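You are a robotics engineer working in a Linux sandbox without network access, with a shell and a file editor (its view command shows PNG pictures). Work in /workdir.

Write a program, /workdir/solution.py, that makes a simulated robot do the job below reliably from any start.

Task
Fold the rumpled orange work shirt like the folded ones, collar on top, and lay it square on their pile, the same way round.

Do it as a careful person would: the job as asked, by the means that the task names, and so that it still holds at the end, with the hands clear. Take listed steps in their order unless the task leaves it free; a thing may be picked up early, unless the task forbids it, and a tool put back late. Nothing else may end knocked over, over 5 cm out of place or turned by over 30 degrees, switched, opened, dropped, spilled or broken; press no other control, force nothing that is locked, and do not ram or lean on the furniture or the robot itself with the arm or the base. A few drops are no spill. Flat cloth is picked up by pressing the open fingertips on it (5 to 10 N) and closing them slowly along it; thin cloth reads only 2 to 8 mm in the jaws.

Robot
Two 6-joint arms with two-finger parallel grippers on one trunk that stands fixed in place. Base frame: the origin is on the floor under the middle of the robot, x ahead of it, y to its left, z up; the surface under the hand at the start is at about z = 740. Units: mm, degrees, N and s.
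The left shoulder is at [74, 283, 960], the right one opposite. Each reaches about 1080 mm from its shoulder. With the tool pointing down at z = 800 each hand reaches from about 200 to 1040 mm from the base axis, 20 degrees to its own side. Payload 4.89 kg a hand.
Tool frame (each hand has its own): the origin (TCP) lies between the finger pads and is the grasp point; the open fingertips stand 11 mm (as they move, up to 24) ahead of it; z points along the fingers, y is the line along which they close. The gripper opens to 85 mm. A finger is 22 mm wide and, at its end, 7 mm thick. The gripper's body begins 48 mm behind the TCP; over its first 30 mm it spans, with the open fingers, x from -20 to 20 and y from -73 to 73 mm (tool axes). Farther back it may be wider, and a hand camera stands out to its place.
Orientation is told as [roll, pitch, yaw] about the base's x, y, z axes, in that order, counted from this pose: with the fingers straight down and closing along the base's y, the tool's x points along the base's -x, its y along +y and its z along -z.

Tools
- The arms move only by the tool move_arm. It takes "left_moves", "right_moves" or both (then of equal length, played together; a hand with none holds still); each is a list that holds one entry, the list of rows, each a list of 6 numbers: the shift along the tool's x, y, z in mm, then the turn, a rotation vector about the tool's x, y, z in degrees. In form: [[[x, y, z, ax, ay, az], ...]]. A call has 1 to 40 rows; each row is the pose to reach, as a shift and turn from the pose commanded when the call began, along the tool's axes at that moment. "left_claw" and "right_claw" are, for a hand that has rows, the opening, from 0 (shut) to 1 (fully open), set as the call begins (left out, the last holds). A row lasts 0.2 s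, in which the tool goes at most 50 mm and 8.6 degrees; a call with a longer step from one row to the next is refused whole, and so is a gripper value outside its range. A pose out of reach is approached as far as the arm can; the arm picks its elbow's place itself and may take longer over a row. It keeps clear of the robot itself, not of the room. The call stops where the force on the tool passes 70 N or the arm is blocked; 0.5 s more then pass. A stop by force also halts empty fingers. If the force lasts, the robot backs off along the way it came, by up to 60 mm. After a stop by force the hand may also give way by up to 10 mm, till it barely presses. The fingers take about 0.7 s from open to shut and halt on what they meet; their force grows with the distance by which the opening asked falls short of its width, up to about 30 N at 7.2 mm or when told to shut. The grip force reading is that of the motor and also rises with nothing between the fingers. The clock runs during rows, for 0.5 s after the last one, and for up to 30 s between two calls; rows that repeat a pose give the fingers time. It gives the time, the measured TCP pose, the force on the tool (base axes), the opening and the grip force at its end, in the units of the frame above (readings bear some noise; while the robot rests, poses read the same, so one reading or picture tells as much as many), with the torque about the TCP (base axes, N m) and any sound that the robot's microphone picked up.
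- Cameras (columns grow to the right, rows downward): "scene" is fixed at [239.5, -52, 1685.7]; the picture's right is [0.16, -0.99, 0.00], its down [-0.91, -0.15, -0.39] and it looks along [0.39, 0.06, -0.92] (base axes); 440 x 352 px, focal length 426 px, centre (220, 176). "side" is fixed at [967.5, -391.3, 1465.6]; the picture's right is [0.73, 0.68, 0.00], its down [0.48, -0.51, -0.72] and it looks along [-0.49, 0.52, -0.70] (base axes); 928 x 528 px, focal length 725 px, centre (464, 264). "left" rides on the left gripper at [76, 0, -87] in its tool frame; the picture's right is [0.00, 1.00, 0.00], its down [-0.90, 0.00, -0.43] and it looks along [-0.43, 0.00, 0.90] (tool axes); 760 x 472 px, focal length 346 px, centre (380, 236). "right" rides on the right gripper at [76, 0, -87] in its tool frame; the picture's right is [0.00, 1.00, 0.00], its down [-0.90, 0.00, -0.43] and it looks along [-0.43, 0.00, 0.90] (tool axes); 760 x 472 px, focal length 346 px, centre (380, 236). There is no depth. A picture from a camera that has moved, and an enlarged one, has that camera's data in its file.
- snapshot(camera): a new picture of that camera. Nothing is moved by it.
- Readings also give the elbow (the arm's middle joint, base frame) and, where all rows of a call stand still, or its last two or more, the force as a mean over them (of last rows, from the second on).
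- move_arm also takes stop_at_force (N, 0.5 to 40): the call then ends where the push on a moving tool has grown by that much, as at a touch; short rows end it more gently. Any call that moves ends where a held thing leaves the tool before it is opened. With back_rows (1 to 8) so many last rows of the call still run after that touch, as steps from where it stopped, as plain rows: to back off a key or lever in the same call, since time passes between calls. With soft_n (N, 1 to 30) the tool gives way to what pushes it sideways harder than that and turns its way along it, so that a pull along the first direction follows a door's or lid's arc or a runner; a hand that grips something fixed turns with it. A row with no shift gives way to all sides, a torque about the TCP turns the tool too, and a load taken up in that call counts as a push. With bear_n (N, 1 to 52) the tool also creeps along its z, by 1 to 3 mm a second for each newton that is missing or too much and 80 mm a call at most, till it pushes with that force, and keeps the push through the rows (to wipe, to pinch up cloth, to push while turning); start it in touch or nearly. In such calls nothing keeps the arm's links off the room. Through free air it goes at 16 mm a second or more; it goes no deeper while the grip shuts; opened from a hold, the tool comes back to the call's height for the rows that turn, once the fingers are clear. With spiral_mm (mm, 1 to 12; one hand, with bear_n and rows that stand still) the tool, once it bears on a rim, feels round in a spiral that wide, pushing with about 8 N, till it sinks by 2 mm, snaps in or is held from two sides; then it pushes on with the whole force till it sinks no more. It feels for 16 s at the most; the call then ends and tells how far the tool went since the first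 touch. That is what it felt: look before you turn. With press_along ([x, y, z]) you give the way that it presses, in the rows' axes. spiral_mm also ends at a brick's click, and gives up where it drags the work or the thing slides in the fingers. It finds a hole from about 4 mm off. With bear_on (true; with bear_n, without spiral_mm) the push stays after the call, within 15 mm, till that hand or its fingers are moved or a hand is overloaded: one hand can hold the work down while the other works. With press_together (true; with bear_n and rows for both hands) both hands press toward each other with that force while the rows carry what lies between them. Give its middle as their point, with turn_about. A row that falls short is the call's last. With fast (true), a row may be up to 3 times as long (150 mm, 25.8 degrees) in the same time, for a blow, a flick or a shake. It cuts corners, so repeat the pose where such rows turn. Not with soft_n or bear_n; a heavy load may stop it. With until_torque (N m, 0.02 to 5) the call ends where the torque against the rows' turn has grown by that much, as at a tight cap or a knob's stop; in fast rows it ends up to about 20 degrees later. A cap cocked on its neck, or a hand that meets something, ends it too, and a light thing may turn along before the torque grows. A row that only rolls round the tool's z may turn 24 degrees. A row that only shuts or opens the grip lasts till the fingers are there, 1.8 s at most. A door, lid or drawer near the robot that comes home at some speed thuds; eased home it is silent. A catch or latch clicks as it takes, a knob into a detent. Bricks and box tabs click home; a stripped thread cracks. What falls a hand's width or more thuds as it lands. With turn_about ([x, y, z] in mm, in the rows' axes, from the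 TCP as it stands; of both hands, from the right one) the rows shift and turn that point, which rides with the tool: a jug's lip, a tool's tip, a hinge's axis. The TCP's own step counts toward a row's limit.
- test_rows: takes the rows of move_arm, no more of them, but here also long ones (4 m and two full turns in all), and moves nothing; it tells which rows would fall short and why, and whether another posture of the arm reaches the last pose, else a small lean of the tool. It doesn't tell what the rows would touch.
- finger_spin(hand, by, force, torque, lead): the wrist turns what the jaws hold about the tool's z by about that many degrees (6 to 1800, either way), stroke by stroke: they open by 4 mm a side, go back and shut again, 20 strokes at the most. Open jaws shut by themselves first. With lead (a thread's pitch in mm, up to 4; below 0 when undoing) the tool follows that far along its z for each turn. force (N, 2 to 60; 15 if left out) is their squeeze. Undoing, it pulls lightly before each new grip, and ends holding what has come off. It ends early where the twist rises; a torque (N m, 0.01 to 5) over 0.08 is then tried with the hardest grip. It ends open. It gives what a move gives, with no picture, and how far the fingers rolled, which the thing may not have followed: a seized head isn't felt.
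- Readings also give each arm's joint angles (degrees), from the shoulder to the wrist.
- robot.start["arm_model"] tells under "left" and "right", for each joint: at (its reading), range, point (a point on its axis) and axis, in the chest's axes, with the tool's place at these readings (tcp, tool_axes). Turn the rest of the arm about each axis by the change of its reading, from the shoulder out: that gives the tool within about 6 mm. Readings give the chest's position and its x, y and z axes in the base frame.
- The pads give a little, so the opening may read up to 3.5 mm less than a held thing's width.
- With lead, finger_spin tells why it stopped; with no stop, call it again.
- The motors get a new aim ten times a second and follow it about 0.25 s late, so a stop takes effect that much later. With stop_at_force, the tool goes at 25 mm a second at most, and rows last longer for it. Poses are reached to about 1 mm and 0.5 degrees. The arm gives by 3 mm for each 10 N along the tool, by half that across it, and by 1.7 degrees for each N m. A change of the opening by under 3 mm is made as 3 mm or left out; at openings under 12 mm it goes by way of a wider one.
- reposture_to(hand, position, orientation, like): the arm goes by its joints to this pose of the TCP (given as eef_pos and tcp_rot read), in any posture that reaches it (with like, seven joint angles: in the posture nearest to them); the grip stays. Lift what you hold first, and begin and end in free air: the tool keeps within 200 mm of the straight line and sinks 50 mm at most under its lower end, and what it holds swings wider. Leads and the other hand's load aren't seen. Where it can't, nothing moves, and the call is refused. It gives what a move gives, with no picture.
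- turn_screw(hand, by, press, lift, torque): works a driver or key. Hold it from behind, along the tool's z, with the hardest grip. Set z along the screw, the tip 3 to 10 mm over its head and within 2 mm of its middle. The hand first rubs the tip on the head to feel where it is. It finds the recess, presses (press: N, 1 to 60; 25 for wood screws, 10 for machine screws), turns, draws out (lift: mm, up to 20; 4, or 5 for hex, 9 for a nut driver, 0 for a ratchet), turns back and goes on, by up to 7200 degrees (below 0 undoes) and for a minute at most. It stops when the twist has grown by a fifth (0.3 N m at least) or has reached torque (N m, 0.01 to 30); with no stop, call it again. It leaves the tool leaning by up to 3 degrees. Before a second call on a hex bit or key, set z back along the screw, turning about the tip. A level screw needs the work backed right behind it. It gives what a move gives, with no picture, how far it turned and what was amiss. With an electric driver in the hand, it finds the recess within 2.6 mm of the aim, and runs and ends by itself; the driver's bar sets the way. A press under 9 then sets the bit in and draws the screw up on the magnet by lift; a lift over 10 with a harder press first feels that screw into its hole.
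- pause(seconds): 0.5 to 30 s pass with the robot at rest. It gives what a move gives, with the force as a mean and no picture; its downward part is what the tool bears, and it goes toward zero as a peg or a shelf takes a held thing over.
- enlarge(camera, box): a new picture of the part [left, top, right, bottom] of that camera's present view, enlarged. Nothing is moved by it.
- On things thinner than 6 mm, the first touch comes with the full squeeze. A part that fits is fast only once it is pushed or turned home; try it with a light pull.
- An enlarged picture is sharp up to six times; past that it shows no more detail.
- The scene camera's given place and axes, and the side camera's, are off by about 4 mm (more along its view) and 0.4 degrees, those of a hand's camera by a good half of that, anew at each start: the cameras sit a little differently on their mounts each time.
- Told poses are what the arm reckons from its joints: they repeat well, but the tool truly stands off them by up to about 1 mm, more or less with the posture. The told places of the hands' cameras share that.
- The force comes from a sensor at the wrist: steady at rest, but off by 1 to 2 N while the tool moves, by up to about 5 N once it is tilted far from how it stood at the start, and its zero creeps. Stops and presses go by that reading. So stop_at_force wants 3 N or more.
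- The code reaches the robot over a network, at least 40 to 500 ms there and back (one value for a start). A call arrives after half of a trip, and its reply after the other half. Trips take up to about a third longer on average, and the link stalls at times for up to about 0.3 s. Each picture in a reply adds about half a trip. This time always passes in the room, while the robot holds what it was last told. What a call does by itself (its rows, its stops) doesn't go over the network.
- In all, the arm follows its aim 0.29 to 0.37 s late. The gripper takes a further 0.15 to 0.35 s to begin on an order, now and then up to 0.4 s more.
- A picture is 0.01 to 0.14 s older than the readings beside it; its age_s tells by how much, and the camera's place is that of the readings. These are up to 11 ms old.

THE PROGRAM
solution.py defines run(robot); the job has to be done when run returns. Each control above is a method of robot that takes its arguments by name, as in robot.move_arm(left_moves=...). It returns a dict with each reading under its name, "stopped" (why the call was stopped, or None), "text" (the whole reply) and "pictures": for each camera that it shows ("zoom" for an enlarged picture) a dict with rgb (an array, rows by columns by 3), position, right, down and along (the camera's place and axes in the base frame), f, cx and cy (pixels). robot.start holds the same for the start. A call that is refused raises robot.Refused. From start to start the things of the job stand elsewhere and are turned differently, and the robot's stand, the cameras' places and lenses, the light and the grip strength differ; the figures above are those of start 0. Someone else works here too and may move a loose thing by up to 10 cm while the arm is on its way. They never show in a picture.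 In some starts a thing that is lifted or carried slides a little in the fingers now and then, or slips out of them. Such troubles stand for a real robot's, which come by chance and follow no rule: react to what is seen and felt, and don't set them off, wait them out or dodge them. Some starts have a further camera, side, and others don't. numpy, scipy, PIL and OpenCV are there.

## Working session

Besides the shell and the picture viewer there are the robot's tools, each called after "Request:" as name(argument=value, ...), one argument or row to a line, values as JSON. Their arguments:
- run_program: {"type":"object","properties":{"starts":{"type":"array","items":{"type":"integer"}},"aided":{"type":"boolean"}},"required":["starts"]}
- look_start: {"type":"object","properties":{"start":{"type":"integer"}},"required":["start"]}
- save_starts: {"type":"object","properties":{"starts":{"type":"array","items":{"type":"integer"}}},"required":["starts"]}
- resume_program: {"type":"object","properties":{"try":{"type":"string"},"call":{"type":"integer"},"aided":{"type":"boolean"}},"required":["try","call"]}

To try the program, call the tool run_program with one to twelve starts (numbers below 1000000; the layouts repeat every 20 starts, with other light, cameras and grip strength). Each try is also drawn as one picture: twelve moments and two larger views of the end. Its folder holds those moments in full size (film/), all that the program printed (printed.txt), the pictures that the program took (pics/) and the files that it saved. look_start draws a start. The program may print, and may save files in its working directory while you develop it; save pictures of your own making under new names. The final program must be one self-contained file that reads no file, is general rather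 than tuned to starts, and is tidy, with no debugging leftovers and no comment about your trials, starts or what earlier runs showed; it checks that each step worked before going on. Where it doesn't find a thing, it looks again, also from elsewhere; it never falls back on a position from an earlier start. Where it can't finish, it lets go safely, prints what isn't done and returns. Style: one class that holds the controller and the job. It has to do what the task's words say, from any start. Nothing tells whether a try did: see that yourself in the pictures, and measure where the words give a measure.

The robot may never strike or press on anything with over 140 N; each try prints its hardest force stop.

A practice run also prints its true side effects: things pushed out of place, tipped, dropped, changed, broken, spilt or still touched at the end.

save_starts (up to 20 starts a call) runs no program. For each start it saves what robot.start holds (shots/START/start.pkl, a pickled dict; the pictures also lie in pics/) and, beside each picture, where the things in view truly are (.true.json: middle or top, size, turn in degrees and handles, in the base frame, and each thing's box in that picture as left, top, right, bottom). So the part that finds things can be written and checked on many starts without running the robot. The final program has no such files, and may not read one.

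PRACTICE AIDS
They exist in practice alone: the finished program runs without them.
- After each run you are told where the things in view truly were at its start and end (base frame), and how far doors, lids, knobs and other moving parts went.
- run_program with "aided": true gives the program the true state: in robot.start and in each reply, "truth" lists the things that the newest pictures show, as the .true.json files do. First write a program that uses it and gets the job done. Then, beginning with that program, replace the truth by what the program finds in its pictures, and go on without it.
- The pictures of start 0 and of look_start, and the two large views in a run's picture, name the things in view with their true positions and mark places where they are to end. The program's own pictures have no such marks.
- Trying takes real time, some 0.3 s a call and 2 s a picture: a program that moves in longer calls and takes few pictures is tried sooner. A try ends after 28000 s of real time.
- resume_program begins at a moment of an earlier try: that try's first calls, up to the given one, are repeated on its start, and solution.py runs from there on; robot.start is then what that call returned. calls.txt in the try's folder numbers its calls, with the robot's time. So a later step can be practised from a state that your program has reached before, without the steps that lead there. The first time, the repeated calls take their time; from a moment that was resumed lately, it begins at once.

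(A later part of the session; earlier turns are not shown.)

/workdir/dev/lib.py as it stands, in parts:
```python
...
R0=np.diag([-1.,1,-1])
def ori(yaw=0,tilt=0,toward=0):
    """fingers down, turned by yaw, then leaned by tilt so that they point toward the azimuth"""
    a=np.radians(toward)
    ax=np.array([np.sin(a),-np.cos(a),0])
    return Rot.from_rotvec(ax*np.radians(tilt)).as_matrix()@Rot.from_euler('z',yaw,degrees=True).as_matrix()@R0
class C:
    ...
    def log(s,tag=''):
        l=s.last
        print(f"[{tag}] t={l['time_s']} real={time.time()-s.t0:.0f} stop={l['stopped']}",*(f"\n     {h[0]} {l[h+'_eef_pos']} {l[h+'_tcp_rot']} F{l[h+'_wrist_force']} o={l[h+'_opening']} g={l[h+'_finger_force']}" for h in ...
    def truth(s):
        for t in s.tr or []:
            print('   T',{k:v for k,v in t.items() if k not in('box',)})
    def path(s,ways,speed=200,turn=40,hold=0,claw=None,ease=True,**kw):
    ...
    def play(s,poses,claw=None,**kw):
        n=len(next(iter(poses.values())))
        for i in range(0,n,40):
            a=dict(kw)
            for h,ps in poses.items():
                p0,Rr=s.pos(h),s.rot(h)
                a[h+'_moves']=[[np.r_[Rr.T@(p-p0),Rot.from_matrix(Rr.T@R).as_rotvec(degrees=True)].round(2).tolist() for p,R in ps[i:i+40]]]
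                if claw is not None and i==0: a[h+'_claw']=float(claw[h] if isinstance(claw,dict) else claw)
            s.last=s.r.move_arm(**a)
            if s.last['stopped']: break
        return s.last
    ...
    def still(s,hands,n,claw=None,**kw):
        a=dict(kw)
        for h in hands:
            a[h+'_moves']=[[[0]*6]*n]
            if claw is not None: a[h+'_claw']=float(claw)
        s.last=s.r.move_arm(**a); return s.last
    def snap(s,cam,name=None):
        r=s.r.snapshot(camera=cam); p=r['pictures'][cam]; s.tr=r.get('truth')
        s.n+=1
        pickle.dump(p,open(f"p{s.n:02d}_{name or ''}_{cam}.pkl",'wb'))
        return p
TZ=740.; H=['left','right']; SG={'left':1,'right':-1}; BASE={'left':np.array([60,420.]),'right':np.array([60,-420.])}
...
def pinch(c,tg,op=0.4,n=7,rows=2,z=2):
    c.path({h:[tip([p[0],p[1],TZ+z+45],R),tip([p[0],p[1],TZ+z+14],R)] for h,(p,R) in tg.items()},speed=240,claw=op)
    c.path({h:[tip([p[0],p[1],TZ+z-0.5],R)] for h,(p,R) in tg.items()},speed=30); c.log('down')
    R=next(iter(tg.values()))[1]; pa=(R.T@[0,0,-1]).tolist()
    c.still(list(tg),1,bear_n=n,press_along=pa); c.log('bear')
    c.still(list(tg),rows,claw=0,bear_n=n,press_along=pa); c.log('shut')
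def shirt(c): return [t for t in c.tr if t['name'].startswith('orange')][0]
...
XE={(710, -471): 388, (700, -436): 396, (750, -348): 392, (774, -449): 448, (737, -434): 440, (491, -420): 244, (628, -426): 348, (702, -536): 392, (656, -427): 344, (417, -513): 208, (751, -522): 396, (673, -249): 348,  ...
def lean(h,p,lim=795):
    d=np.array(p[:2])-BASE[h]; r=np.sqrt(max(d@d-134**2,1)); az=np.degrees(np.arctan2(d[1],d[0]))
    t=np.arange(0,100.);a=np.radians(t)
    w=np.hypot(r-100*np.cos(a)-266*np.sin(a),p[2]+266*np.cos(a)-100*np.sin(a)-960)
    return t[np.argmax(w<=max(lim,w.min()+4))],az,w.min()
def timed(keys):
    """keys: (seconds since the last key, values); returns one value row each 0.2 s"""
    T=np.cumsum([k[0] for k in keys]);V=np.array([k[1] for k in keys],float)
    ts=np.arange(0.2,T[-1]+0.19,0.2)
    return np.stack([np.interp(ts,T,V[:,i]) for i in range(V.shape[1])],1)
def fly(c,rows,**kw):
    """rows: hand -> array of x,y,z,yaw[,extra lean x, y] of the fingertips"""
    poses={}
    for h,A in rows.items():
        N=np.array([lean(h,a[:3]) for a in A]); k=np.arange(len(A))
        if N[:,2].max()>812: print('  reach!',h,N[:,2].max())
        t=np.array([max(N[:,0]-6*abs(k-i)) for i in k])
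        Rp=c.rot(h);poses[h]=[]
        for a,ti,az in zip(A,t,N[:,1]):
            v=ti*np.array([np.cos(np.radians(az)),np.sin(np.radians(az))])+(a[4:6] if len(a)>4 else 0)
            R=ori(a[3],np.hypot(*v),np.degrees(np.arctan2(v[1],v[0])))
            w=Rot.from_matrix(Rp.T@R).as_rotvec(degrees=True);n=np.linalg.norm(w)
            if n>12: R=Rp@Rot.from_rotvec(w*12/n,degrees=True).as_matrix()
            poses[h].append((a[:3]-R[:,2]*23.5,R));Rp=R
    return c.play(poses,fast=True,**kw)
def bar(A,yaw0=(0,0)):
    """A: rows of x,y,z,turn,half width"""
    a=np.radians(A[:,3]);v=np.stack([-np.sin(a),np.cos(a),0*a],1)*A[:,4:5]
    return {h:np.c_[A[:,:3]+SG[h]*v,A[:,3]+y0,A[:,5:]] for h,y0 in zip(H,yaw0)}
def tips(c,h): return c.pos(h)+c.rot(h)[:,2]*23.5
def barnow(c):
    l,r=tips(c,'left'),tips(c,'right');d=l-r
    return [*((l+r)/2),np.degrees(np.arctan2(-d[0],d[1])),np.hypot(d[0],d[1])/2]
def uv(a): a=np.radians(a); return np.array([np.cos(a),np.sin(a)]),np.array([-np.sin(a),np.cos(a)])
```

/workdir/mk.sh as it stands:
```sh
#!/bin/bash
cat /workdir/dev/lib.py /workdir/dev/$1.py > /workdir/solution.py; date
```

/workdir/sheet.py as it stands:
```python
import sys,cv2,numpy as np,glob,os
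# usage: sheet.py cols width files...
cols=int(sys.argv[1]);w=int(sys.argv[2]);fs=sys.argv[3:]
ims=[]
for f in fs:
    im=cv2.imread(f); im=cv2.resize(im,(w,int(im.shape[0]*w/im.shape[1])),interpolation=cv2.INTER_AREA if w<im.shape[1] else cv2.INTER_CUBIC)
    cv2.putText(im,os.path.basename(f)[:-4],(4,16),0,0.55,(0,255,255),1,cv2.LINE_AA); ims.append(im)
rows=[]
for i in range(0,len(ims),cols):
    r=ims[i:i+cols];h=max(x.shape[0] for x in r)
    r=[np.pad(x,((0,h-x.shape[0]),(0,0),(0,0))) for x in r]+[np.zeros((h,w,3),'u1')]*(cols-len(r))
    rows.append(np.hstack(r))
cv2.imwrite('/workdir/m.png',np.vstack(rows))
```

Request:
run_program(
  starts=[0,19,11],
  aided=true,
)

```text
start 0: the program ran to its end; ended at 21 s after 9 calls; force stops 0; side effects: work shirt is still touched; picture: runs/008_start0/film.png
truly, at the start (base frame, mm): orange work shirt middle [629.0, 27.0, 759.0], its own corners (two of the hem, then the upper outer ends) [[885.0, 308.0, 742.0], [886.0, -183.0, 742.0], [582.0, -128.0, 741.0], [421.0, 181.0, 741.0]], the middle of its top edge [500.0, -132.0, 747.0], 52% lying open; folded work shirt middle [710.0, -471.0, 769.0], turned -97.0 degrees; folded work shirt middle [715.0, -471.0, 749.0], turned -99.0 degrees
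truly, at the end (base frame, mm): orange work shirt middle [640.0, 169.0, 806.0], its own corners (two of the hem, then the upper outer ends) [[854.0, 249.0, 1043.0], [430.0, 244.0, 1044.0], [424.0, 97.0, 741.0], [855.0, 147.0, 741.0]], the middle of its top edge [635.0, -82.0, 742.0], 52% lying open
[down] t=3.5 real=4 stop=None 
     l [871.5, 284.7, 765.7] [-0.1, 0.0, 6.1] F[0.0, 0.3, 3.1] o=34.4 g=0.1 
     r [872.4, -160.0, 765.3] [0.0, 0.0, -5.9] F[0.0, 0.3, 3.0] o=34.8 g=0.4
[bear] t=4.4 real=8 stop=None 
     l [871.5, 284.7, 765.5] [0.0, -0.1, 6.1] F[-0.7, -0.2, 6.2] o=34.4 g=0.2 
     r [872.4, -160.0, 765.1] [0.1, -0.1, -5.9] F[-0.3, 0.1, 4.1] o=34.8 g=0.4
[shut] t=10.0 real=45 stop=None 
     l [872.0, 283.9, 766.9] [0.2, -0.3, 6.0] F[-0.9, 0.3, 7.0] o=4.0 g=30.1 
     r [873.1, -159.4, 765.9] [0.4, -0.3, -5.7] F[-1.1, 1.7, 7.2] o=5.1 g=6.4
[up] t=15.7 real=107 stop=None 
     l [832.5, 162.1, 1507.0] [60.7, -16.5, -99.4] F[-0.6, -0.5, -0.9] o=3.6 g=30.1 
     r [429.3, 144.9, 1514.1] [25.8, 34.0, -81.9] F[1.3, 0.7, -1.3] o=2.9 g=29.5
   T {'name': 'orange work shirt', 'centre': [638.0, 175.0, 1150.0], 'corners': [[359.0, 153.0, 948.0], [855.0, 139.0, 1497.0], [898.0, 221.0, 933.0], [361.0, 175.0, 951.0]], 'top_z': 1509.0, 'own_corners': [[854.0, 140.0, 1500.0], [437.0, 150.0, 1483.0], [405.0, 205.0, 950.0], [869.0, 164.0, 939.0]], 'lies_open': 0.13, 'neck': [623.0, 181.0, 842.0]}
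[laid] t=20.4 real=149 stop=None 
     l [845.0, 266.2, 1069.1] [14.4, -2.7, -90.6] F[0.1, -0.6, -0.5] o=3.2 g=30.2 
     r [435.6, 256.0, 1077.4] [0.1, -0.1, -90.2] F[0.4, -0.1, -0.4] o=2.9 g=30.3
   T {'name': 'orange work shirt', 'centre': [640.0, 169.0, 807.0], 'corners': [[399.0, -8.0, 741.0], [816.0, -42.0, 744.0], [861.0, 287.0, 1032.0], [409.0, 265.0, 783.0]], 'top_z': 1059.0, 'own_corners': [[854.0, 249.0, 1044.0], [430.0, 244.0, 1045.0], [424.0, 97.0, 741.0], [855.0, 147.0, 741.0]], 'lies_open': 0.52, 'neck': [635.0, -82.0, 742.0]}

start 19: the program ran to its end; ended at 21 s after 9 calls; force stops 0; side effects: work shirt is still touched; picture: runs/008_start19/film.png
truly, at the start (base frame, mm): orange work shirt middle [671.0, -4.0, 759.0], its own corners (two of the hem, then the upper outer ends) [[960.0, 243.0, 742.0], [901.0, -244.0, 742.0], [606.0, -152.0, 741.0], [483.0, 175.0, 741.0]], the middle of its top edge [524.0, -146.0, 747.0], 52% lying open; folded work shirt middle [693.0, -502.0, 769.0], turned -101.0 degrees; folded work shirt middle [697.0, -498.0, 749.0], turned -103.0 degrees
truly, at the end (base frame, mm): orange work shirt middle [701.0, 211.0, 807.0], its own corners (two of the hem, then the upper outer ends) [[923.0, 303.0, 1052.0], [492.0, 306.0, 1053.0], [500.0, 169.0, 741.0], [970.0, 135.0, 743.0]], the middle of its top edge [672.0, -40.0, 742.0], 52% lying open
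[down] t=4.3 real=6 stop=None 
     l [943.6, 221.5, 765.6] [-0.2, -0.1, -1.1] F[0.2, 0.1, 1.3] o=34.4 g=0.5 
     r [890.0, -218.5, 766.4] [0.2, -0.4, -13.2] F[-0.6, 0.1, 2.4] o=33.6 g=0.1
[bear] t=5.3 real=11 stop=None 
     l [943.6, 221.5, 765.1] [-0.2, -0.2, -1.1] F[0.2, 0.1, 4.9] o=34.9 g=0.3 
     r [889.9, -218.5, 766.2] [0.3, -0.4, -13.2] F[-1.2, -0.2, 5.5] o=33.6 g=0.3
[shut] t=11.0 real=51 stop=None 
     l [943.9, 220.0, 766.0] [0.1, -0.3, -1.2] F[0.4, -2.0, 7.1] o=4.4 g=7.1 
     r [890.1, -218.4, 767.3] [0.7, -0.4, -13.0] F[1.0, 0.2, 7.0] o=2.7 g=43.2
[up] t=16.2 real=83 stop=None 
     l [900.5, 226.3, 1503.2] [70.2, -12.4, -98.6] F[1.7, -0.8, -6.2] o=3.6 g=4.3 
     r [497.3, 209.9, 1509.4] [36.3, 40.9, -76.0] F[-2.0, -1.0, 0.3] o=2.3 g=42.0
   T {'name': 'orange work shirt', 'centre': [703.0, 232.0, 1140.0], 'corners': [[934.0, 185.0, 1071.0], [971.0, 267.0, 923.0], [422.0, 258.0, 949.0], [420.0, 246.0, 946.0]], 'top_z': 1507.0, 'own_corners': [[923.0, 203.0, 1501.0], [503.0, 228.0, 1477.0], [484.0, 276.0, 948.0], [950.0, 221.0, 920.0]], 'lies_open': 0.12, 'neck': [678.0, 236.0, 833.0]}
[laid] t=21.1 real=105 stop=None 
     l [911.8, 323.7, 1075.3] [19.5, -2.2, -90.5] F[-0.4, -0.7, -0.6] o=1.7 g=42.9 
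     r [502.9, 310.0, 1086.6] [4.5, 7.1, -89.7] F[-0.1, -0.4, -0.2] o=2.1 g=42.4
   T {'name': 'orange work shirt', 'centre': [701.0, 211.0, 807.0], 'corners': [[475.0, 34.0, 744.0], [903.0, 4.0, 742.0], [947.0, 319.0, 805.0], [511.0, 344.0, 804.0]], 'top_z': 1072.0, 'own_corners': [[923.0, 304.0, 1052.0], [492.0, 306.0, 1053.0], [500.0, 169.0, 741.0], [970.0, 135.0, 743.0]], 'lies_open': 0.52, 'neck': [672.0, -40.0, 742.0]}

start 11: the program ran to its end; ended at 21 s after 9 calls; force stops 0; side effects: work shirt is still touched; picture: runs/008_start11/film.png
truly, at the start (base frame, mm): orange work shirt middle [621.0, 242.0, 759.0], its own corners (two of the hem, then the upper outer ends) [[916.0, 482.0, 742.0], [845.0, -3.0, 742.0], [553.0, 95.0, 741.0], [438.0, 424.0, 741.0]], the middle of its top edge [471.0, 102.0, 747.0], 52% lying open; folded work shirt middle [673.0, -249.0, 769.0], turned -84.0 degrees; folded work shirt middle [676.0, -240.0, 749.0], turned -87.0 degrees
truly, at the end (base frame, mm): orange work shirt middle [580.0, 188.0, 840.0], its own corners (two of the hem, then the upper outer ends) [[813.0, 231.0, 1140.0], [385.0, 246.0, 1130.0], [366.0, 184.0, 741.0], [859.0, 133.0, 744.0]], the middle of its top edge [545.0, -25.0, 742.0], 42% lying open
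[down] t=4.3 real=5 stop=None 
     l [899.1, 461.3, 765.6] [-0.1, 0.0, -2.2] F[0.4, 0.5, 3.0] o=34.0 g=0.4 
     r [834.8, 22.3, 765.8] [-0.2, -0.2, -14.0] F[0.4, -0.6, 1.5] o=34.3 g=0.1
[bear] t=5.3 real=10 stop=None 
     l [899.1, 461.3, 765.4] [-0.1, 0.0, -2.2] F[0.1, 0.5, 4.2] o=34.0 g=0.4 
     r [834.9, 22.3, 765.3] [-0.1, -0.3, -14.0] F[-0.6, -0.7, 4.6] o=34.3 g=0.4
[shut] t=11.1 real=46 stop=None 
     l [899.3, 460.6, 766.4] [-0.1, -0.4, -2.3] F[-1.3, -0.1, 7.5] o=2.0 g=13.4 
     r [835.2, 23.1, 766.3] [0.1, 0.0, -14.4] F[2.7, 0.5, 6.0] o=3.7 g=10.3
[up] t=16.2 real=76 stop=None 
     l [795.8, 223.3, 1510.1] [51.7, -11.8, -95.7] F[2.4, 1.2, 0.3] o=2.0 g=12.5 
     r [387.6, 206.2, 1511.6] [25.2, 39.3, -80.8] F[1.0, -0.1, -0.4] o=2.7 g=8.4
   T {'name': 'orange work shirt', 'centre': [579.0, 233.0, 1144.0], 'corners': [[299.0, 232.0, 965.0], [815.0, 202.0, 1498.0], [832.0, 292.0, 917.0], [298.0, 253.0, 965.0]], 'top_z': 1510.0, 'own_corners': [[815.0, 202.0, 1498.0], [387.0, 222.0, 1481.0], [362.0, 249.0, 965.0], [822.0, 233.0, 915.0]], 'lies_open': 0.12, 'neck': [542.0, 251.0, 843.0]}
[laid] t=20.7 real=96 stop=None 
     l [807.9, 249.4, 1167.6] [9.2, -2.0, -90.5] F[0.6, 0.7, 0.2] o=2.0 g=12.7 
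     r [395.9, 252.3, 1162.8] [0.2, 0.1, -90.0] F[1.2, -0.3, -0.4] o=2.7 g=7.4
   T {'name': 'orange work shirt', 'centre': [580.0, 187.0, 840.0], 'corners': [[752.0, 3.0, 749.0], [817.0, 252.0, 1072.0], [322.0, 287.0, 734.0], [342.0, 58.0, 741.0]], 'top_z': 1150.0, 'own_corners': [[813.0, 231.0, 1140.0], [385.0, 246.0, 1130.0], [366.0, 184.0, 741.0], [859.0, 133.0, 744.0]], 'lies_open': 0.42, 'neck': [545.0, -25.0, 742.0]}
```

```bash
cd /workdir; F=""; for R in $(ls -d runs/* | tail -3); do F="$F $(ls $R/pics/*.png | tail -3)"; done; cat $R/calls.txt | tail -4; python3 sheet.py 3 520 $F
```

```text
6 16.3 s snapshot
7 21.1 s move_arm
8 21.2 s snapshot
9 21.3 s snapshot
```

View /workdir/m.png

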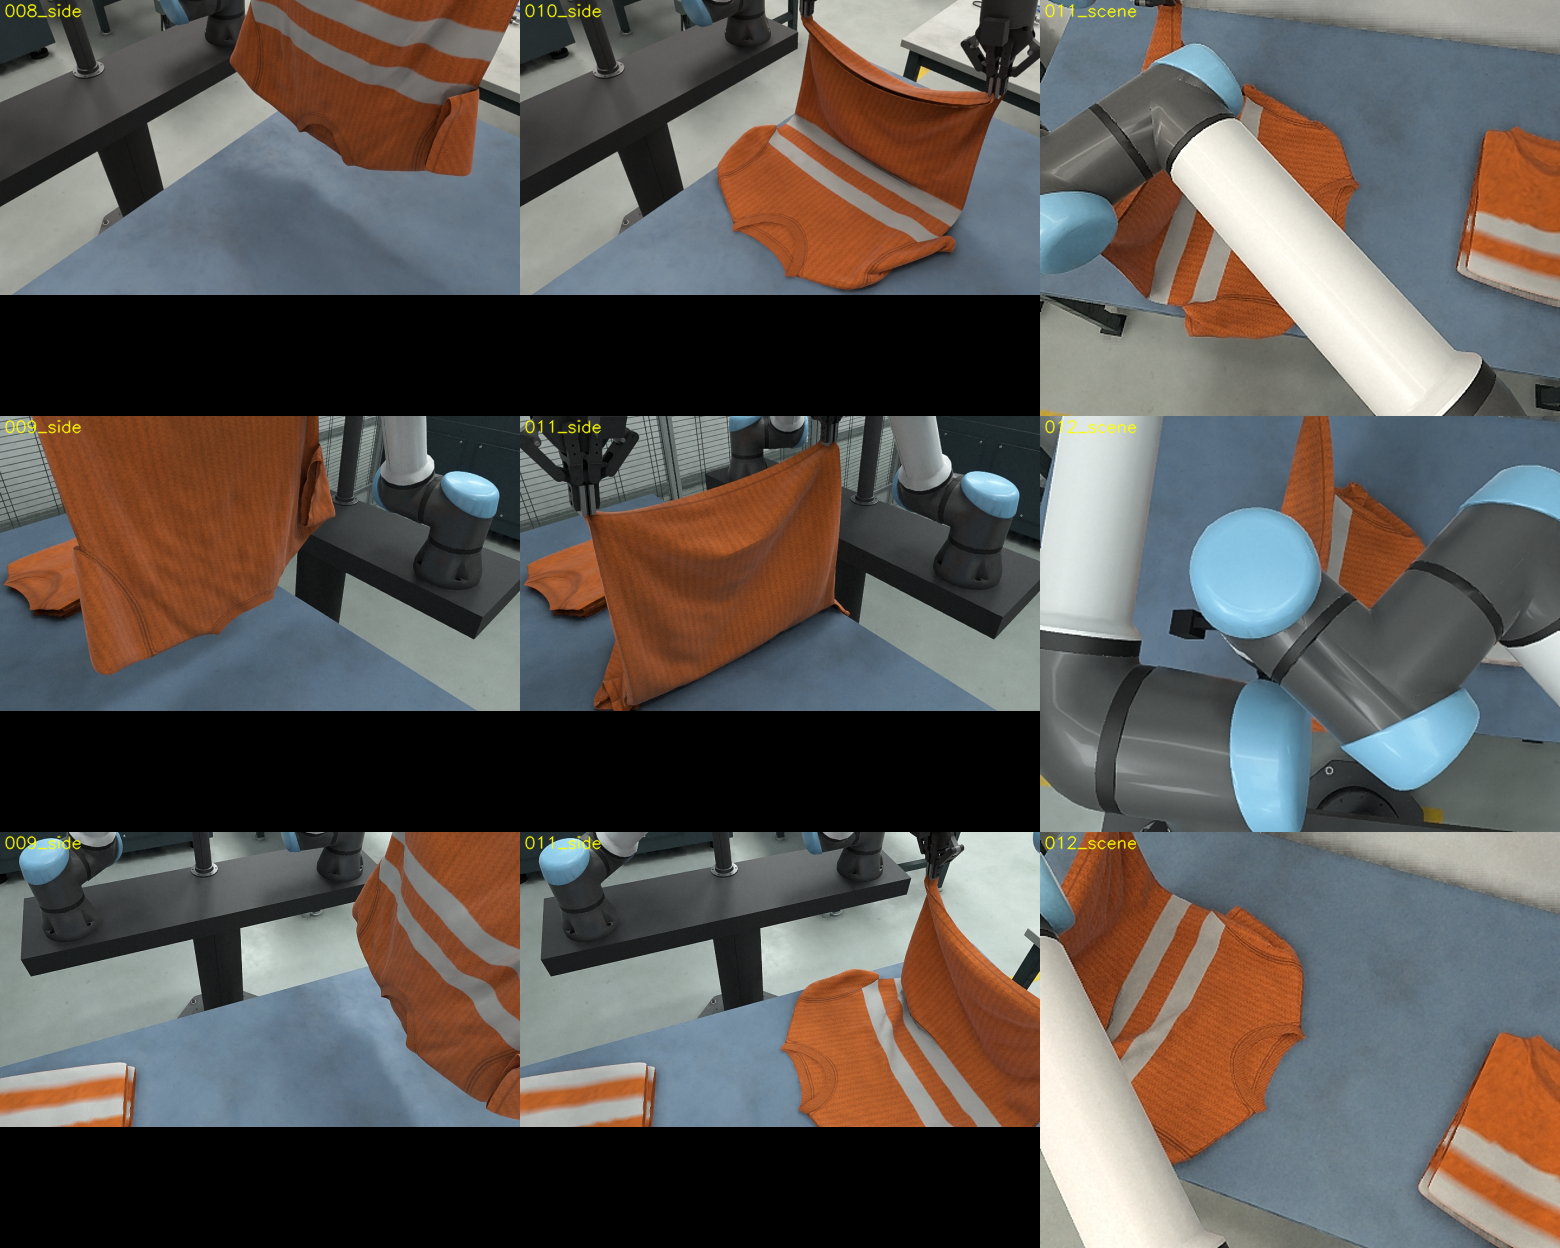

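```bash
cd /workdir; cat > dev/kin.py <<'E'
def links(h,p,R):
    s=SG[h];z=R[:,2];b=np.r_[BASE[h],960.];w2=p-242*z;d=w2-b
    ph=np.arctan2(d[1],d[0])+s*np.arcsin(min(1,134/np.hypot(d[0],d[1])))
    e=np.array([np.cos(ph),np.sin(ph),0]);n=np.array([-e[1],e[0],0])
    l=np.cross(z,n);sq5=np.linalg.norm(l);l/=sq5;wa=w2-100*l;w1=wa+s*134*n
    r,hh=(w1-b)@e,w1[2]-960;D=np.hypot(r,hh)
    a=np.arctan2(hh,r)+np.arccos(np.clip((425**2+D*D-392**2)/(2*425*D),-1,1))
    el=b+425*(e*np.cos(a)+[0,0,np.sin(a)]);o=-s*n
    cam=p+R@[76,0,-87]
    return D,np.degrees(np.arcsin(min(sq5,1))),dict(upper=(b+138*o,el+138*o,58),elbow=(el,el+138*o,60),fore=(el+7*o,w1+7*o,45),w1=(w1,wa,42),w2=(wa,w2,42),tool=(w2,p-80*z,42),fing=(p-80*z,p+5*z,25),cam=(p-87*z,cam,20))
def segd(a,b,c,d):
    t=np.linspace(0,1,12)[:,None];P=a+(b-a)*t;v=d-c
    u=np.clip((P-c)@v/(v@v),0,1)[:,None]
    return np.linalg.norm(P-c-u*v,axis=1).min()
def clear(pl,pr):
    Dl,ql,A=links('left',*pl);Dr,qr,B=links('right',*pr)
    m=min((segd(a[0],a[1],b[0],b[1])-a[2]-b[2],i,j) for i,a in A.items() for j,b in B.items())
    low=min(min(a[0][2],a[1][2])-a[2] for X in(A,B) for k,a in X.items() if k!='fing')
    return round(m[0]),m[1],m[2],round(Dl),round(Dr),round(min(ql,qr)),round(low-740)
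E
cat > chain.py <<'E'
import numpy as np
def swing(L,keys,damp=1.0,lag=0.12,n=30,T=None):
    """linear-ish PBD chain; keys (dt,y,z) ; returns t, hand, tip; floor at z=0"""
    Tk=np.cumsum([k[0] for k in keys]);V=np.array([k[1:] for k in keys],float)
    dt=0.0005;x=np.tile(V[0],(n+1,1));x[:,1]-=np.arange(n+1)*L/n;v=x*0;h=V[0].copy();out=[]
    w=np.ones(n+1);w[0]=0
    for i in range(int((T or Tk[-1]+.6)/dt)):
        t=i*dt;g=np.array([np.interp(t,Tk,V[:,0]),np.interp(t,Tk,V[:,1])]);h+=(g-h)*dt/lag
        v[:,1]-=9810*dt;v*=1-damp*dt;x0=x.copy();x=x+v*dt;x[0]=h
        for _ in range(2):
          for o in(0,1):
            a=np.arange(o,n,2);d=x[a+1]-x[a];l=np.linalg.norm(d,axis=1);c=(d*((l-L/n)/l/(w[a]+w[a+1]))[:,None])
            x[a]+=c*w[a,None];x[a+1]-=c*w[a+1,None]
        m=x[:,1]<0;dx=x[m,0]-x0[m,0];x[m,0]-=np.clip(dx,.7*x[m,1],-.7*x[m,1]);x[m,1]=0
        v=(x-x0)/dt
        if i%200==0: out.append([t,*h,*x[-1]])
    return np.array(out),x
if __name__=='__main__':
    np.set_printoptions(precision=1,suppress=True,linewidth=150)
    for damp in(0.3,1.5,3):
        o,_=swing(682,[(0,155,760),(.6,95,750),(.8,-115,720),(.4,-35,670),(1.,118,483)],damp);print(damp,o[-1],o[:,3].min())
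        o,_=swing(682,[(0,155,760),(.6,95,760),(.8,-115,740),(.4,-115,705),(.4,-15,640),(1.,118,483)],damp);print(damp,o[-1],o[:,3].min())
        o,_=swing(682,[(0,185,760),(.6,-115,740),(.2,-115,700),(.2,-100,620),(.4,-50,520),(1.,118,383)],damp);print(damp,o[-1],o[:,3].min())
        if damp==1.5: print(o[:20])
E
python3 chain.py; cat dev/lib.py dev/kin.py > /tmp/k.py; cat >> /tmp/k.py <<'E'
def P(p,r): return np.array(p),Rot.from_euler('xyz',r,degrees=True).as_matrix()@R0
print(links('left',*P([625.8,342.8,1012.2],[0,0,0]))[2]['elbow'])
print(clear(P([845.0, 266.2, 1069.1],[14.4, -2.7, -90.6]),P([435.6, 256.0, 1077.4],[0.1, -0.1, -90.2])))
print(clear(P([911.8, 323.7, 1075.3],[19.5, -2.2, -90.5]),P([502.9, 310.0, 1086.6],[4.5, 7.1, -89.7])))
print(clear(P([807.9, 249.4, 1167.6],[9.2, -2.0, -90.5]),P([395.9, 252.3, 1162.8],[0.2, 0.1, -90.0])))
E
python3 /tmp/k.py
```

```text
0.3 [  3.3 117.7 483.3 -57.3   0. ] -210.83571869396752
0.3 [  3.7 117.8 483.3 -70.5   0. ] -215.69239233023058
0.3 [   2.9  117.7  383.3 -230.4    0. ] -385.9758472637831
1.5 [   3.3  117.7  483.3 -113.     0. ] -191.8798101870884
1.5 [   3.7  117.8  483.3 -110.6    0. ] -194.6346678316058
1.5 [   2.9  117.7  383.3 -220.1    0. ] -242.68004884041207
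[[   0.   185.   760.   185.    78. ]
 [   0.1  168.8  758.9  185.    76.8]
 [   0.2  133.5  756.6  185.    77.5]
 [   0.3   89.9  753.7  185.    79.5]
 [   0.4   42.6  750.5  185.    84.1]
 [   0.5   -6.2  747.3  176.9   95. ]
 [   0.6  -55.6  744.   119.4   89.5]
 [   0.7  -89.3  735.2   23.4   63.9]
 [   0.8 -103.8  720.1  -71.6   39.6]
 [   0.9 -107.7  695.8 -155.6   15.7]
 [   1.  -105.2  662.6 -210.7    4.6]
 [   1.1  -98.2  630.4 -242.7    0. ]
 [   1.2  -88.1  602.3 -242.7    0. ]
 [   1.3  -76.6  575.9 -242.     0. ]
 [   1.4  -64.6  550.3 -235.     0. ]
 [   1.5  -50.9  528.7 -224.7    0. ]
 [   1.6  -35.4  511.6 -220.1    0. ]
 [   1.7  -19.2  496.4 -220.1    0. ]
 [   1.8   -2.7  482.1 -220.1    0. ]
 [   1.9   14.   468.1 -220.1    0. ]]
3 [   3.3  117.7  483.3 -143.2    0. ] -158.9741302467571
3 [   3.7  117.8  483.3 -140.8    0. ] -169.4411443060313
3 [   2.9  117.7  383.3 -130.     0. ] -130.02033591817522
(array([ 142.3584979 ,  428.36830281, 1376.85974779]), array([ 156.30860914,  291.07520613, 1376.85974779]), 60)
(20, 'elbow', 'w2', 706, 753, 87, 162)
(20, 'elbow', 'w2', 738, 791, 87, 162)
(10, 'elbow', 'tool', 752, 778, 88, 162)
```

```bash
cd /workdir; cat dev/lib.py dev/kin.py > /tmp/k.py; cat >> /tmp/k.py <<'E'
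L=pickle.load(open('lay.pkl','rb'))
def pose(h,a,least):
    t,az,_=lean(h,a[:3]);R=ori(a[3],max(t,least),az);return a[:3]-R[:,2]*23.5,R
for s in(0,2,9,11,18,19):
    l=L[s];xe=l['table'][0];xc=xe+255;u,v=uv(l['a']);yp=max((l['c']+143*v+k*u)[1] for k in(-180,160));y0=max(yp+25,-150);hw=220
    print(s,xe,yp)
    A=bar(timed([(0,[xc,y0+330,1500,-90,hw]),(.6,[xc,y0+80,1480,-90,hw]),(.4,[xc,y0+90,1360,-90,hw]),(.6,[xc,y0+220,1220,-90,hw]),(2.6,[xc,y0+680,752,-90,hw])]))
    for tl,tr in[(45,45),(60,60),(70,60),(80,60),(80,80),(60,80)]:
        r=[clear(pose('left',a,min(tl,50+(a[2]-752)/5)),pose('right',b,min(tr,50+(a[2]-752)/5))) for a,b in zip(A['left'],A['right'])]
        i=int(np.argmin([x[0] for x in r]))
        print('   ',tl,tr,r[i][:3],i,'D',max(x[3] for x in r),max(x[4] for x in r),'low',min(x[6] for x in r))
    for ang in(-90,-60):
      for xs in(xe+220,xe+330):
        u,v=uv(ang);cc=np.array([xs,y0+360]);
        print('  half',ang,xs,[clear(pose('left',np.r_[cc+k*v,742,ang+90],0),pose('right',np.r_[cc-k*v,742,ang+90],0))[:3] for k in(95,120)])
E
python3 /tmp/k.py
```

```text
0 388 -307.1294185023644
    45 45 (54, 'upper', 'tool') 18 D 792 753 low 43
    60 60 (71, 'upper', 'tool') 19 D 792 746 low 37
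    70 60 (64, 'upper', 'tool') 17 D 792 746 low 37
    80 60 (37, 'upper', 'cam') 14 D 792 746 low 37
    80 80 (54, 'upper', 'cam') 15 D 792 746 low 37
    60 80 (71, 'upper', 'tool') 19 D 792 746 low 37
  half -90 608 [(7, 'w1', 'tool'), (57, 'w1', 'tool')]
  half -90 718 [(7, 'w1', 'tool'), (57, 'w1', 'tool')]
  half -60 608 [(35, 'w1', 'tool'), (79, 'w1', 'tool')]
  half -60 718 [(34, 'w1', 'tool'), (79, 'w1', 'tool')]
2 392 -165.7017699345923
    45 45 (53, 'upper', 'tool') 17 D 792 763 low 43
    60 60 (70, 'upper', 'tool') 19 D 792 757 low 37
    70 60 (61, 'upper', 'tool') 17 D 791 757 low 37
    80 60 (36, 'upper', 'cam') 14 D 791 757 low 37
    80 80 (53, 'upper', 'cam') 15 D 791 757 low 37
    60 80 (70, 'upper', 'tool') 19 D 792 757 low 37
  half -90 612 [(7, 'w1', 'tool'), (57, 'w1', 'tool')]
  half -90 722 [(7, 'w1', 'tool'), (57, 'w1', 'tool')]
  half -60 612 [(33, 'w1', 'tool'), (78, 'w1', 'w2')]
  half -60 722 [(33, 'w1', 'tool'), (78, 'w1', 'tool')]
9 208 -363.80520232981917
    45 45 (-37, 'upper', 'tool') 19 D 792 703 low 43
    60 60 (-18, 'upper', 'tool') 19 D 753 697 low 37
    70 60 (-27, 'upper', 'cam') 15 D 713 697 low 37
    80 60 (-48, 'upper', 'cam') 15 D 682 697 low 37
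    80 80 (-26, 'upper', 'cam') 16 D 682 697 low 37
    60 80 (-18, 'upper', 'tool') 19 D 753 697 low 37
  half -90 428 [(9, 'w1', 'tool'), (58, 'w1', 'tool')]
  half -90 538 [(8, 'w1', 'tool'), (57, 'w1', 'tool')]
  half -60 428 [(36, 'w1', 'tool'), (80, 'w1', 'tool')]
  half -60 538 [(35, 'w1', 'tool'), (79, 'w1', 'tool')]
11 348 -90.05881483951235
    45 45 (21, 'upper', 'tool') 16 D 791 813 low 35
    60 60 (29, 'upper', 'tool') 17 D 791 813 low 35
    70 60 (15, 'upper', 'tool') 17 D 766 813 low 35
    80 60 (8, 'upper', 'tool') 16 D 737 813 low 35
    80 80 (24, 'upper', 'cam') 14 D 737 813 low 35
    60 80 (47, 'upper', 'tool') 18 D 791 813 low 35
  half -90 568 [(6, 'w1', 'tool'), (56, 'w1', 'tool')]
  half -90 678 [(6, 'w1', 'tool'), (56, 'w1', 'tool')]
  half -60 568 [(23, 'w1', 'tool'), (70, 'w1', 'tool')]
  half -60 678 [(24, 'w1', 'tool'), (71, 'w1', 'tool')]
18 200 -125.3887828925454
    45 45 (-55, 'upper', 'w2') 18 D 789 750 low 43
    60 60 (-40, 'upper', 'tool') 18 D 729 744 low 37
    70 60 (-42, 'upper', 'tool') 18 D 688 744 low 37
    80 60 (-59, 'upper', 'cam') 14 D 655 744 low 37
    80 80 (-50, 'upper', 'cam') 15 D 655 744 low 37
    60 80 (-33, 'upper', 'tool') 19 D 729 744 low 37
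  half -90 420 [(6, 'w1', 'tool'), (56, 'w1', 'tool')]
  half -90 530 [(6, 'w1', 'tool'), (56, 'w1', 'tool')]
  half -60 420 [(27, 'w1', 'tool'), (72, 'w1', 'tool')]
  half -60 530 [(28, 'w1', 'tool'), (73, 'w1', 'tool')]
19 456 -327.281693599206
    45 45 (68, 'upper', 'tool') 18 D 836 779 low 43
    60 60 (87, 'upper', 'tool') 19 D 836 773 low 37
    70 60 (77, 'upper', 'tool') 17 D 836 773 low 37
    80 60 (47, 'upper', 'cam') 14 D 836 773 low 37
    80 80 (66, 'upper', 'cam') 14 D 836 773 low 37
    60 80 (87, 'upper', 'tool') 19 D 836 773 low 37
  half -90 676 [(7, 'w1', 'tool'), (57, 'w1', 'tool')]
  half -90 786 [(7, 'w1', 'tool'), (57, 'w1', 'tool')]
  half -60 676 [(34, 'w1', 'tool'), (79, 'w1', 'tool')]
  half -60 786 [(34, 'w1', 'tool'), (79, 'w1', 'tool')]
```

```bash
cd /workdir; python3 - <<'E'
s=open('dev/lib.py').read()
s=s.replace("def fly(c,rows,**kw):","def fly(c,rows,least=None,**kw):")
s=s.replace("        t=np.array([max(N[:,0]-6*abs(k-i)) for i in k])","        if least is not None: N[:,0]=np.maximum(N[:,0],least(h,A))\n        t=np.array([max(N[:,0]-6*abs(k-i)) for i in k])")
s=s.replace("    return c.play(poses,fast=True,**kw)","    if len(poses)==2: print('  clear',min(clear(a,b) for a,b in zip(poses['left'],poses['right'])))\n    return c.play(poses,fast=True,**kw)")
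s=s.replace("            if s.last['stopped']: break","            odd=[l for l in s.last['text'].split('\\n') if not l.startswith(('left_','right_','chest','time_s','left joints','right joints'))]\n            if odd: print('  TEXT',odd)\n            if s.last['stopped']: break")
s=s.replace("""            print('   T',{k:v for k,v in t.items() if k not in('box',)})""","""            if t['name'][0]=='o': print('   T',*(f"{k}={np.array(v).astype(int).tolist()}" for k,v in t.items() if k in('own_corners','neck','top_z','corners')))""")
s=s.replace("""*(f"\\n     {h[0]} {l[h+'_eef_pos']} {l[h+'_tcp_rot']} F{l[h+'_wrist_force']} o={l[h+'_opening']} g={l[h+'_finger_force']}" for h in('left','right')))""","""*(f"| {tips(s,h).round().astype(int).tolist()} F{l[h+'_wrist_force']} o={l[h+'_opening']} g={l[h+'_finger_force']}" for h in('left','right')))""")
s=s.replace("; c.log('down')","").replace("; c.log('bear')","")
s+=open('dev/kin.py').read()
open('dev/lib.py','w').write(s)
E
cat > dev/e8.py <<'E'
import os
def run(robot):
    print(os.getcwd())
    c=C(robot); c.tr=robot.start['truth']
    P=[t for t in c.tr if t['name'].startswith('folded')][0]; xe=XE[(int(P['centre'][0]),int(P['centre'][1]))]
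    pc=np.array(P['centre'][:2]);pu,pv=uv(P['yaw']+90);yp=max((pc+143*pv+k*pu)[1] for k in(-180,160))
    oc=np.array(shirt(c)['own_corners'])[:,:2]; d=oc[0]-oc[1]; a=np.degrees(np.arctan2(-d[0],d[1]))
    tg={}
    for h,p in zip(H,oc):
        u,v=uv(a+SG[h]*6); tg[h]=(p-16*u-22*SG[h]*v,ori(a+SG[h]*6))
    pinch(c,tg,rows=1); c.log('pinch')
    xc=min(max(670,xe+235),xe+425); y0=max(yp+15,-150); hw=219; yr=max(y0+50,-20 if xc>680 else -50)
    b=barnow(c)
    ky=[(0,b),(0.4,[b[0]-10,b[1],b[2]+70,b[3],hw]),(1.6,[xc+30,200,1170,-30,hw]),(1.4,[xc,yr+260,1500,-85,hw]),(0.6,[xc,yr+280,1510,-90,hw]),
        (0.6,[xc,yr,1480,-90,hw]),(0.2,[xc,yr,1440,-90,hw]),(0.2,[xc,yr+15,1360,-90,hw]),(0.4,[xc,y0+170,1250,-90,hw]),(2.0,[xc,y0+650,775,-90,hw]),(0.4,[xc,y0+674,756,-90,hw])]
    def least(h,A):
        k=np.arange(len(A)); return np.minimum(np.minimum(k*4,{'left':60,'right':75}[h]),{'left':45,'right':52}[h]+(A[:,2]-752)/5)
    fly(c,bar(timed(ky)),least); c.log('laid')
    c.still(H,1,claw=0.5)
    l,r=tips(c,'left'),tips(c,'right')
    fly(c,{'left':timed([(0,[*l,-90]),(.4,[*(l+[0,0,70]),-90]),(1.6,[xc+30,y0+640,1200,-90])]),
           'right':timed([(0,[*r,-90]),(.4,[*(r+[0,-60,50]),-90]),(.8,[xc-150,y0+330,900,-90]),(.8,[xc,y0+200,1200,-90])])},lambda h,A:55-np.maximum(np.arange(len(A))-2,0)*8.,claw=0.4)
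    c.log('look');c.snap('left','flat');c.snap('right','flat');c.truth()
    S=shirt(c);oc=np.array(S['own_corners'])[:,:2];nk=np.array(S['neck'][:2]);hm=(oc[0]+oc[1])/2
    v=(oc[0]-oc[1]);v/=np.linalg.norm(v);u=nk-hm;u/=np.linalg.norm(u);a=np.degrees(np.arctan2(u[1],u[0]))
    pinch(c,{'left':(hm+143*v+20*u,ori(a)),'right':(nk+143*v-36*u,ori(a))},rows=1); c.log('pinch2')
    b=barnow(c);T=15;n,_=uv(T);cs=np.array([max(xe+240,560),y0+360]);hw=b[4]+8
    def at(q,z,w=hw): return [*(cs+q*n),TZ+z,T,w]
    ky=[(0,b),(.4,[b[0]-20,b[1],TZ+70,b[3],hw]),(1.6,at(110,500)),(.4,at(110,510))]
    fly(c,bar(timed(ky),(-90,-90))); c.log('hang2'); c.snap('side','hang');c.truth()
    ky=[(0,barnow(c)),(.6,at(45,455)),(.6,at(-60,369)),(.2,at(-95,340)),(.6,at(-185,245)),(.8,at(-70,180)),(.6,at(20,90)),(.8,at(118,16)),(.2,at(128,10,hw-4))]
    fly(c,bar(timed(ky),(-90,-90))); c.log('laid2')
    c.still(H,1,claw=0.6)
    l,r=tips(c,'left'),tips(c,'right');_,w=uv(T)
    fly(c,{'left':timed([(0,[*l,T-90]),(.4,[*(l+[0,0,70]),T-90]),(.8,[*(cs+300*w),1150,T-90])]),
           'right':timed([(0,[*r,T-90]),(.4,[*(r+[0,0,70]),T-90]),(.8,[*(cs-130*w),1150,T-90])])})
    c.snap('left','strip');c.snap('right','strip');c.snap('side','strip');c.truth()
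E
./mk.sh e8
cat > last.sh <<'E'
#!/bin/bash
# last.sh npics width [run]
cd /workdir; N=${3:-$(ls runs | tail -1 | cut -d_ -f1)}; F=""; for R in $(ls -dv runs/${N}_*); do echo -n "$R "; F="$F $(ls $R/pics/*.png | tail -$1)"; done; python3 sheet.py $1 $2 $F; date
E
chmod +x last.sh
```

```text
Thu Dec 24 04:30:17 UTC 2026
```

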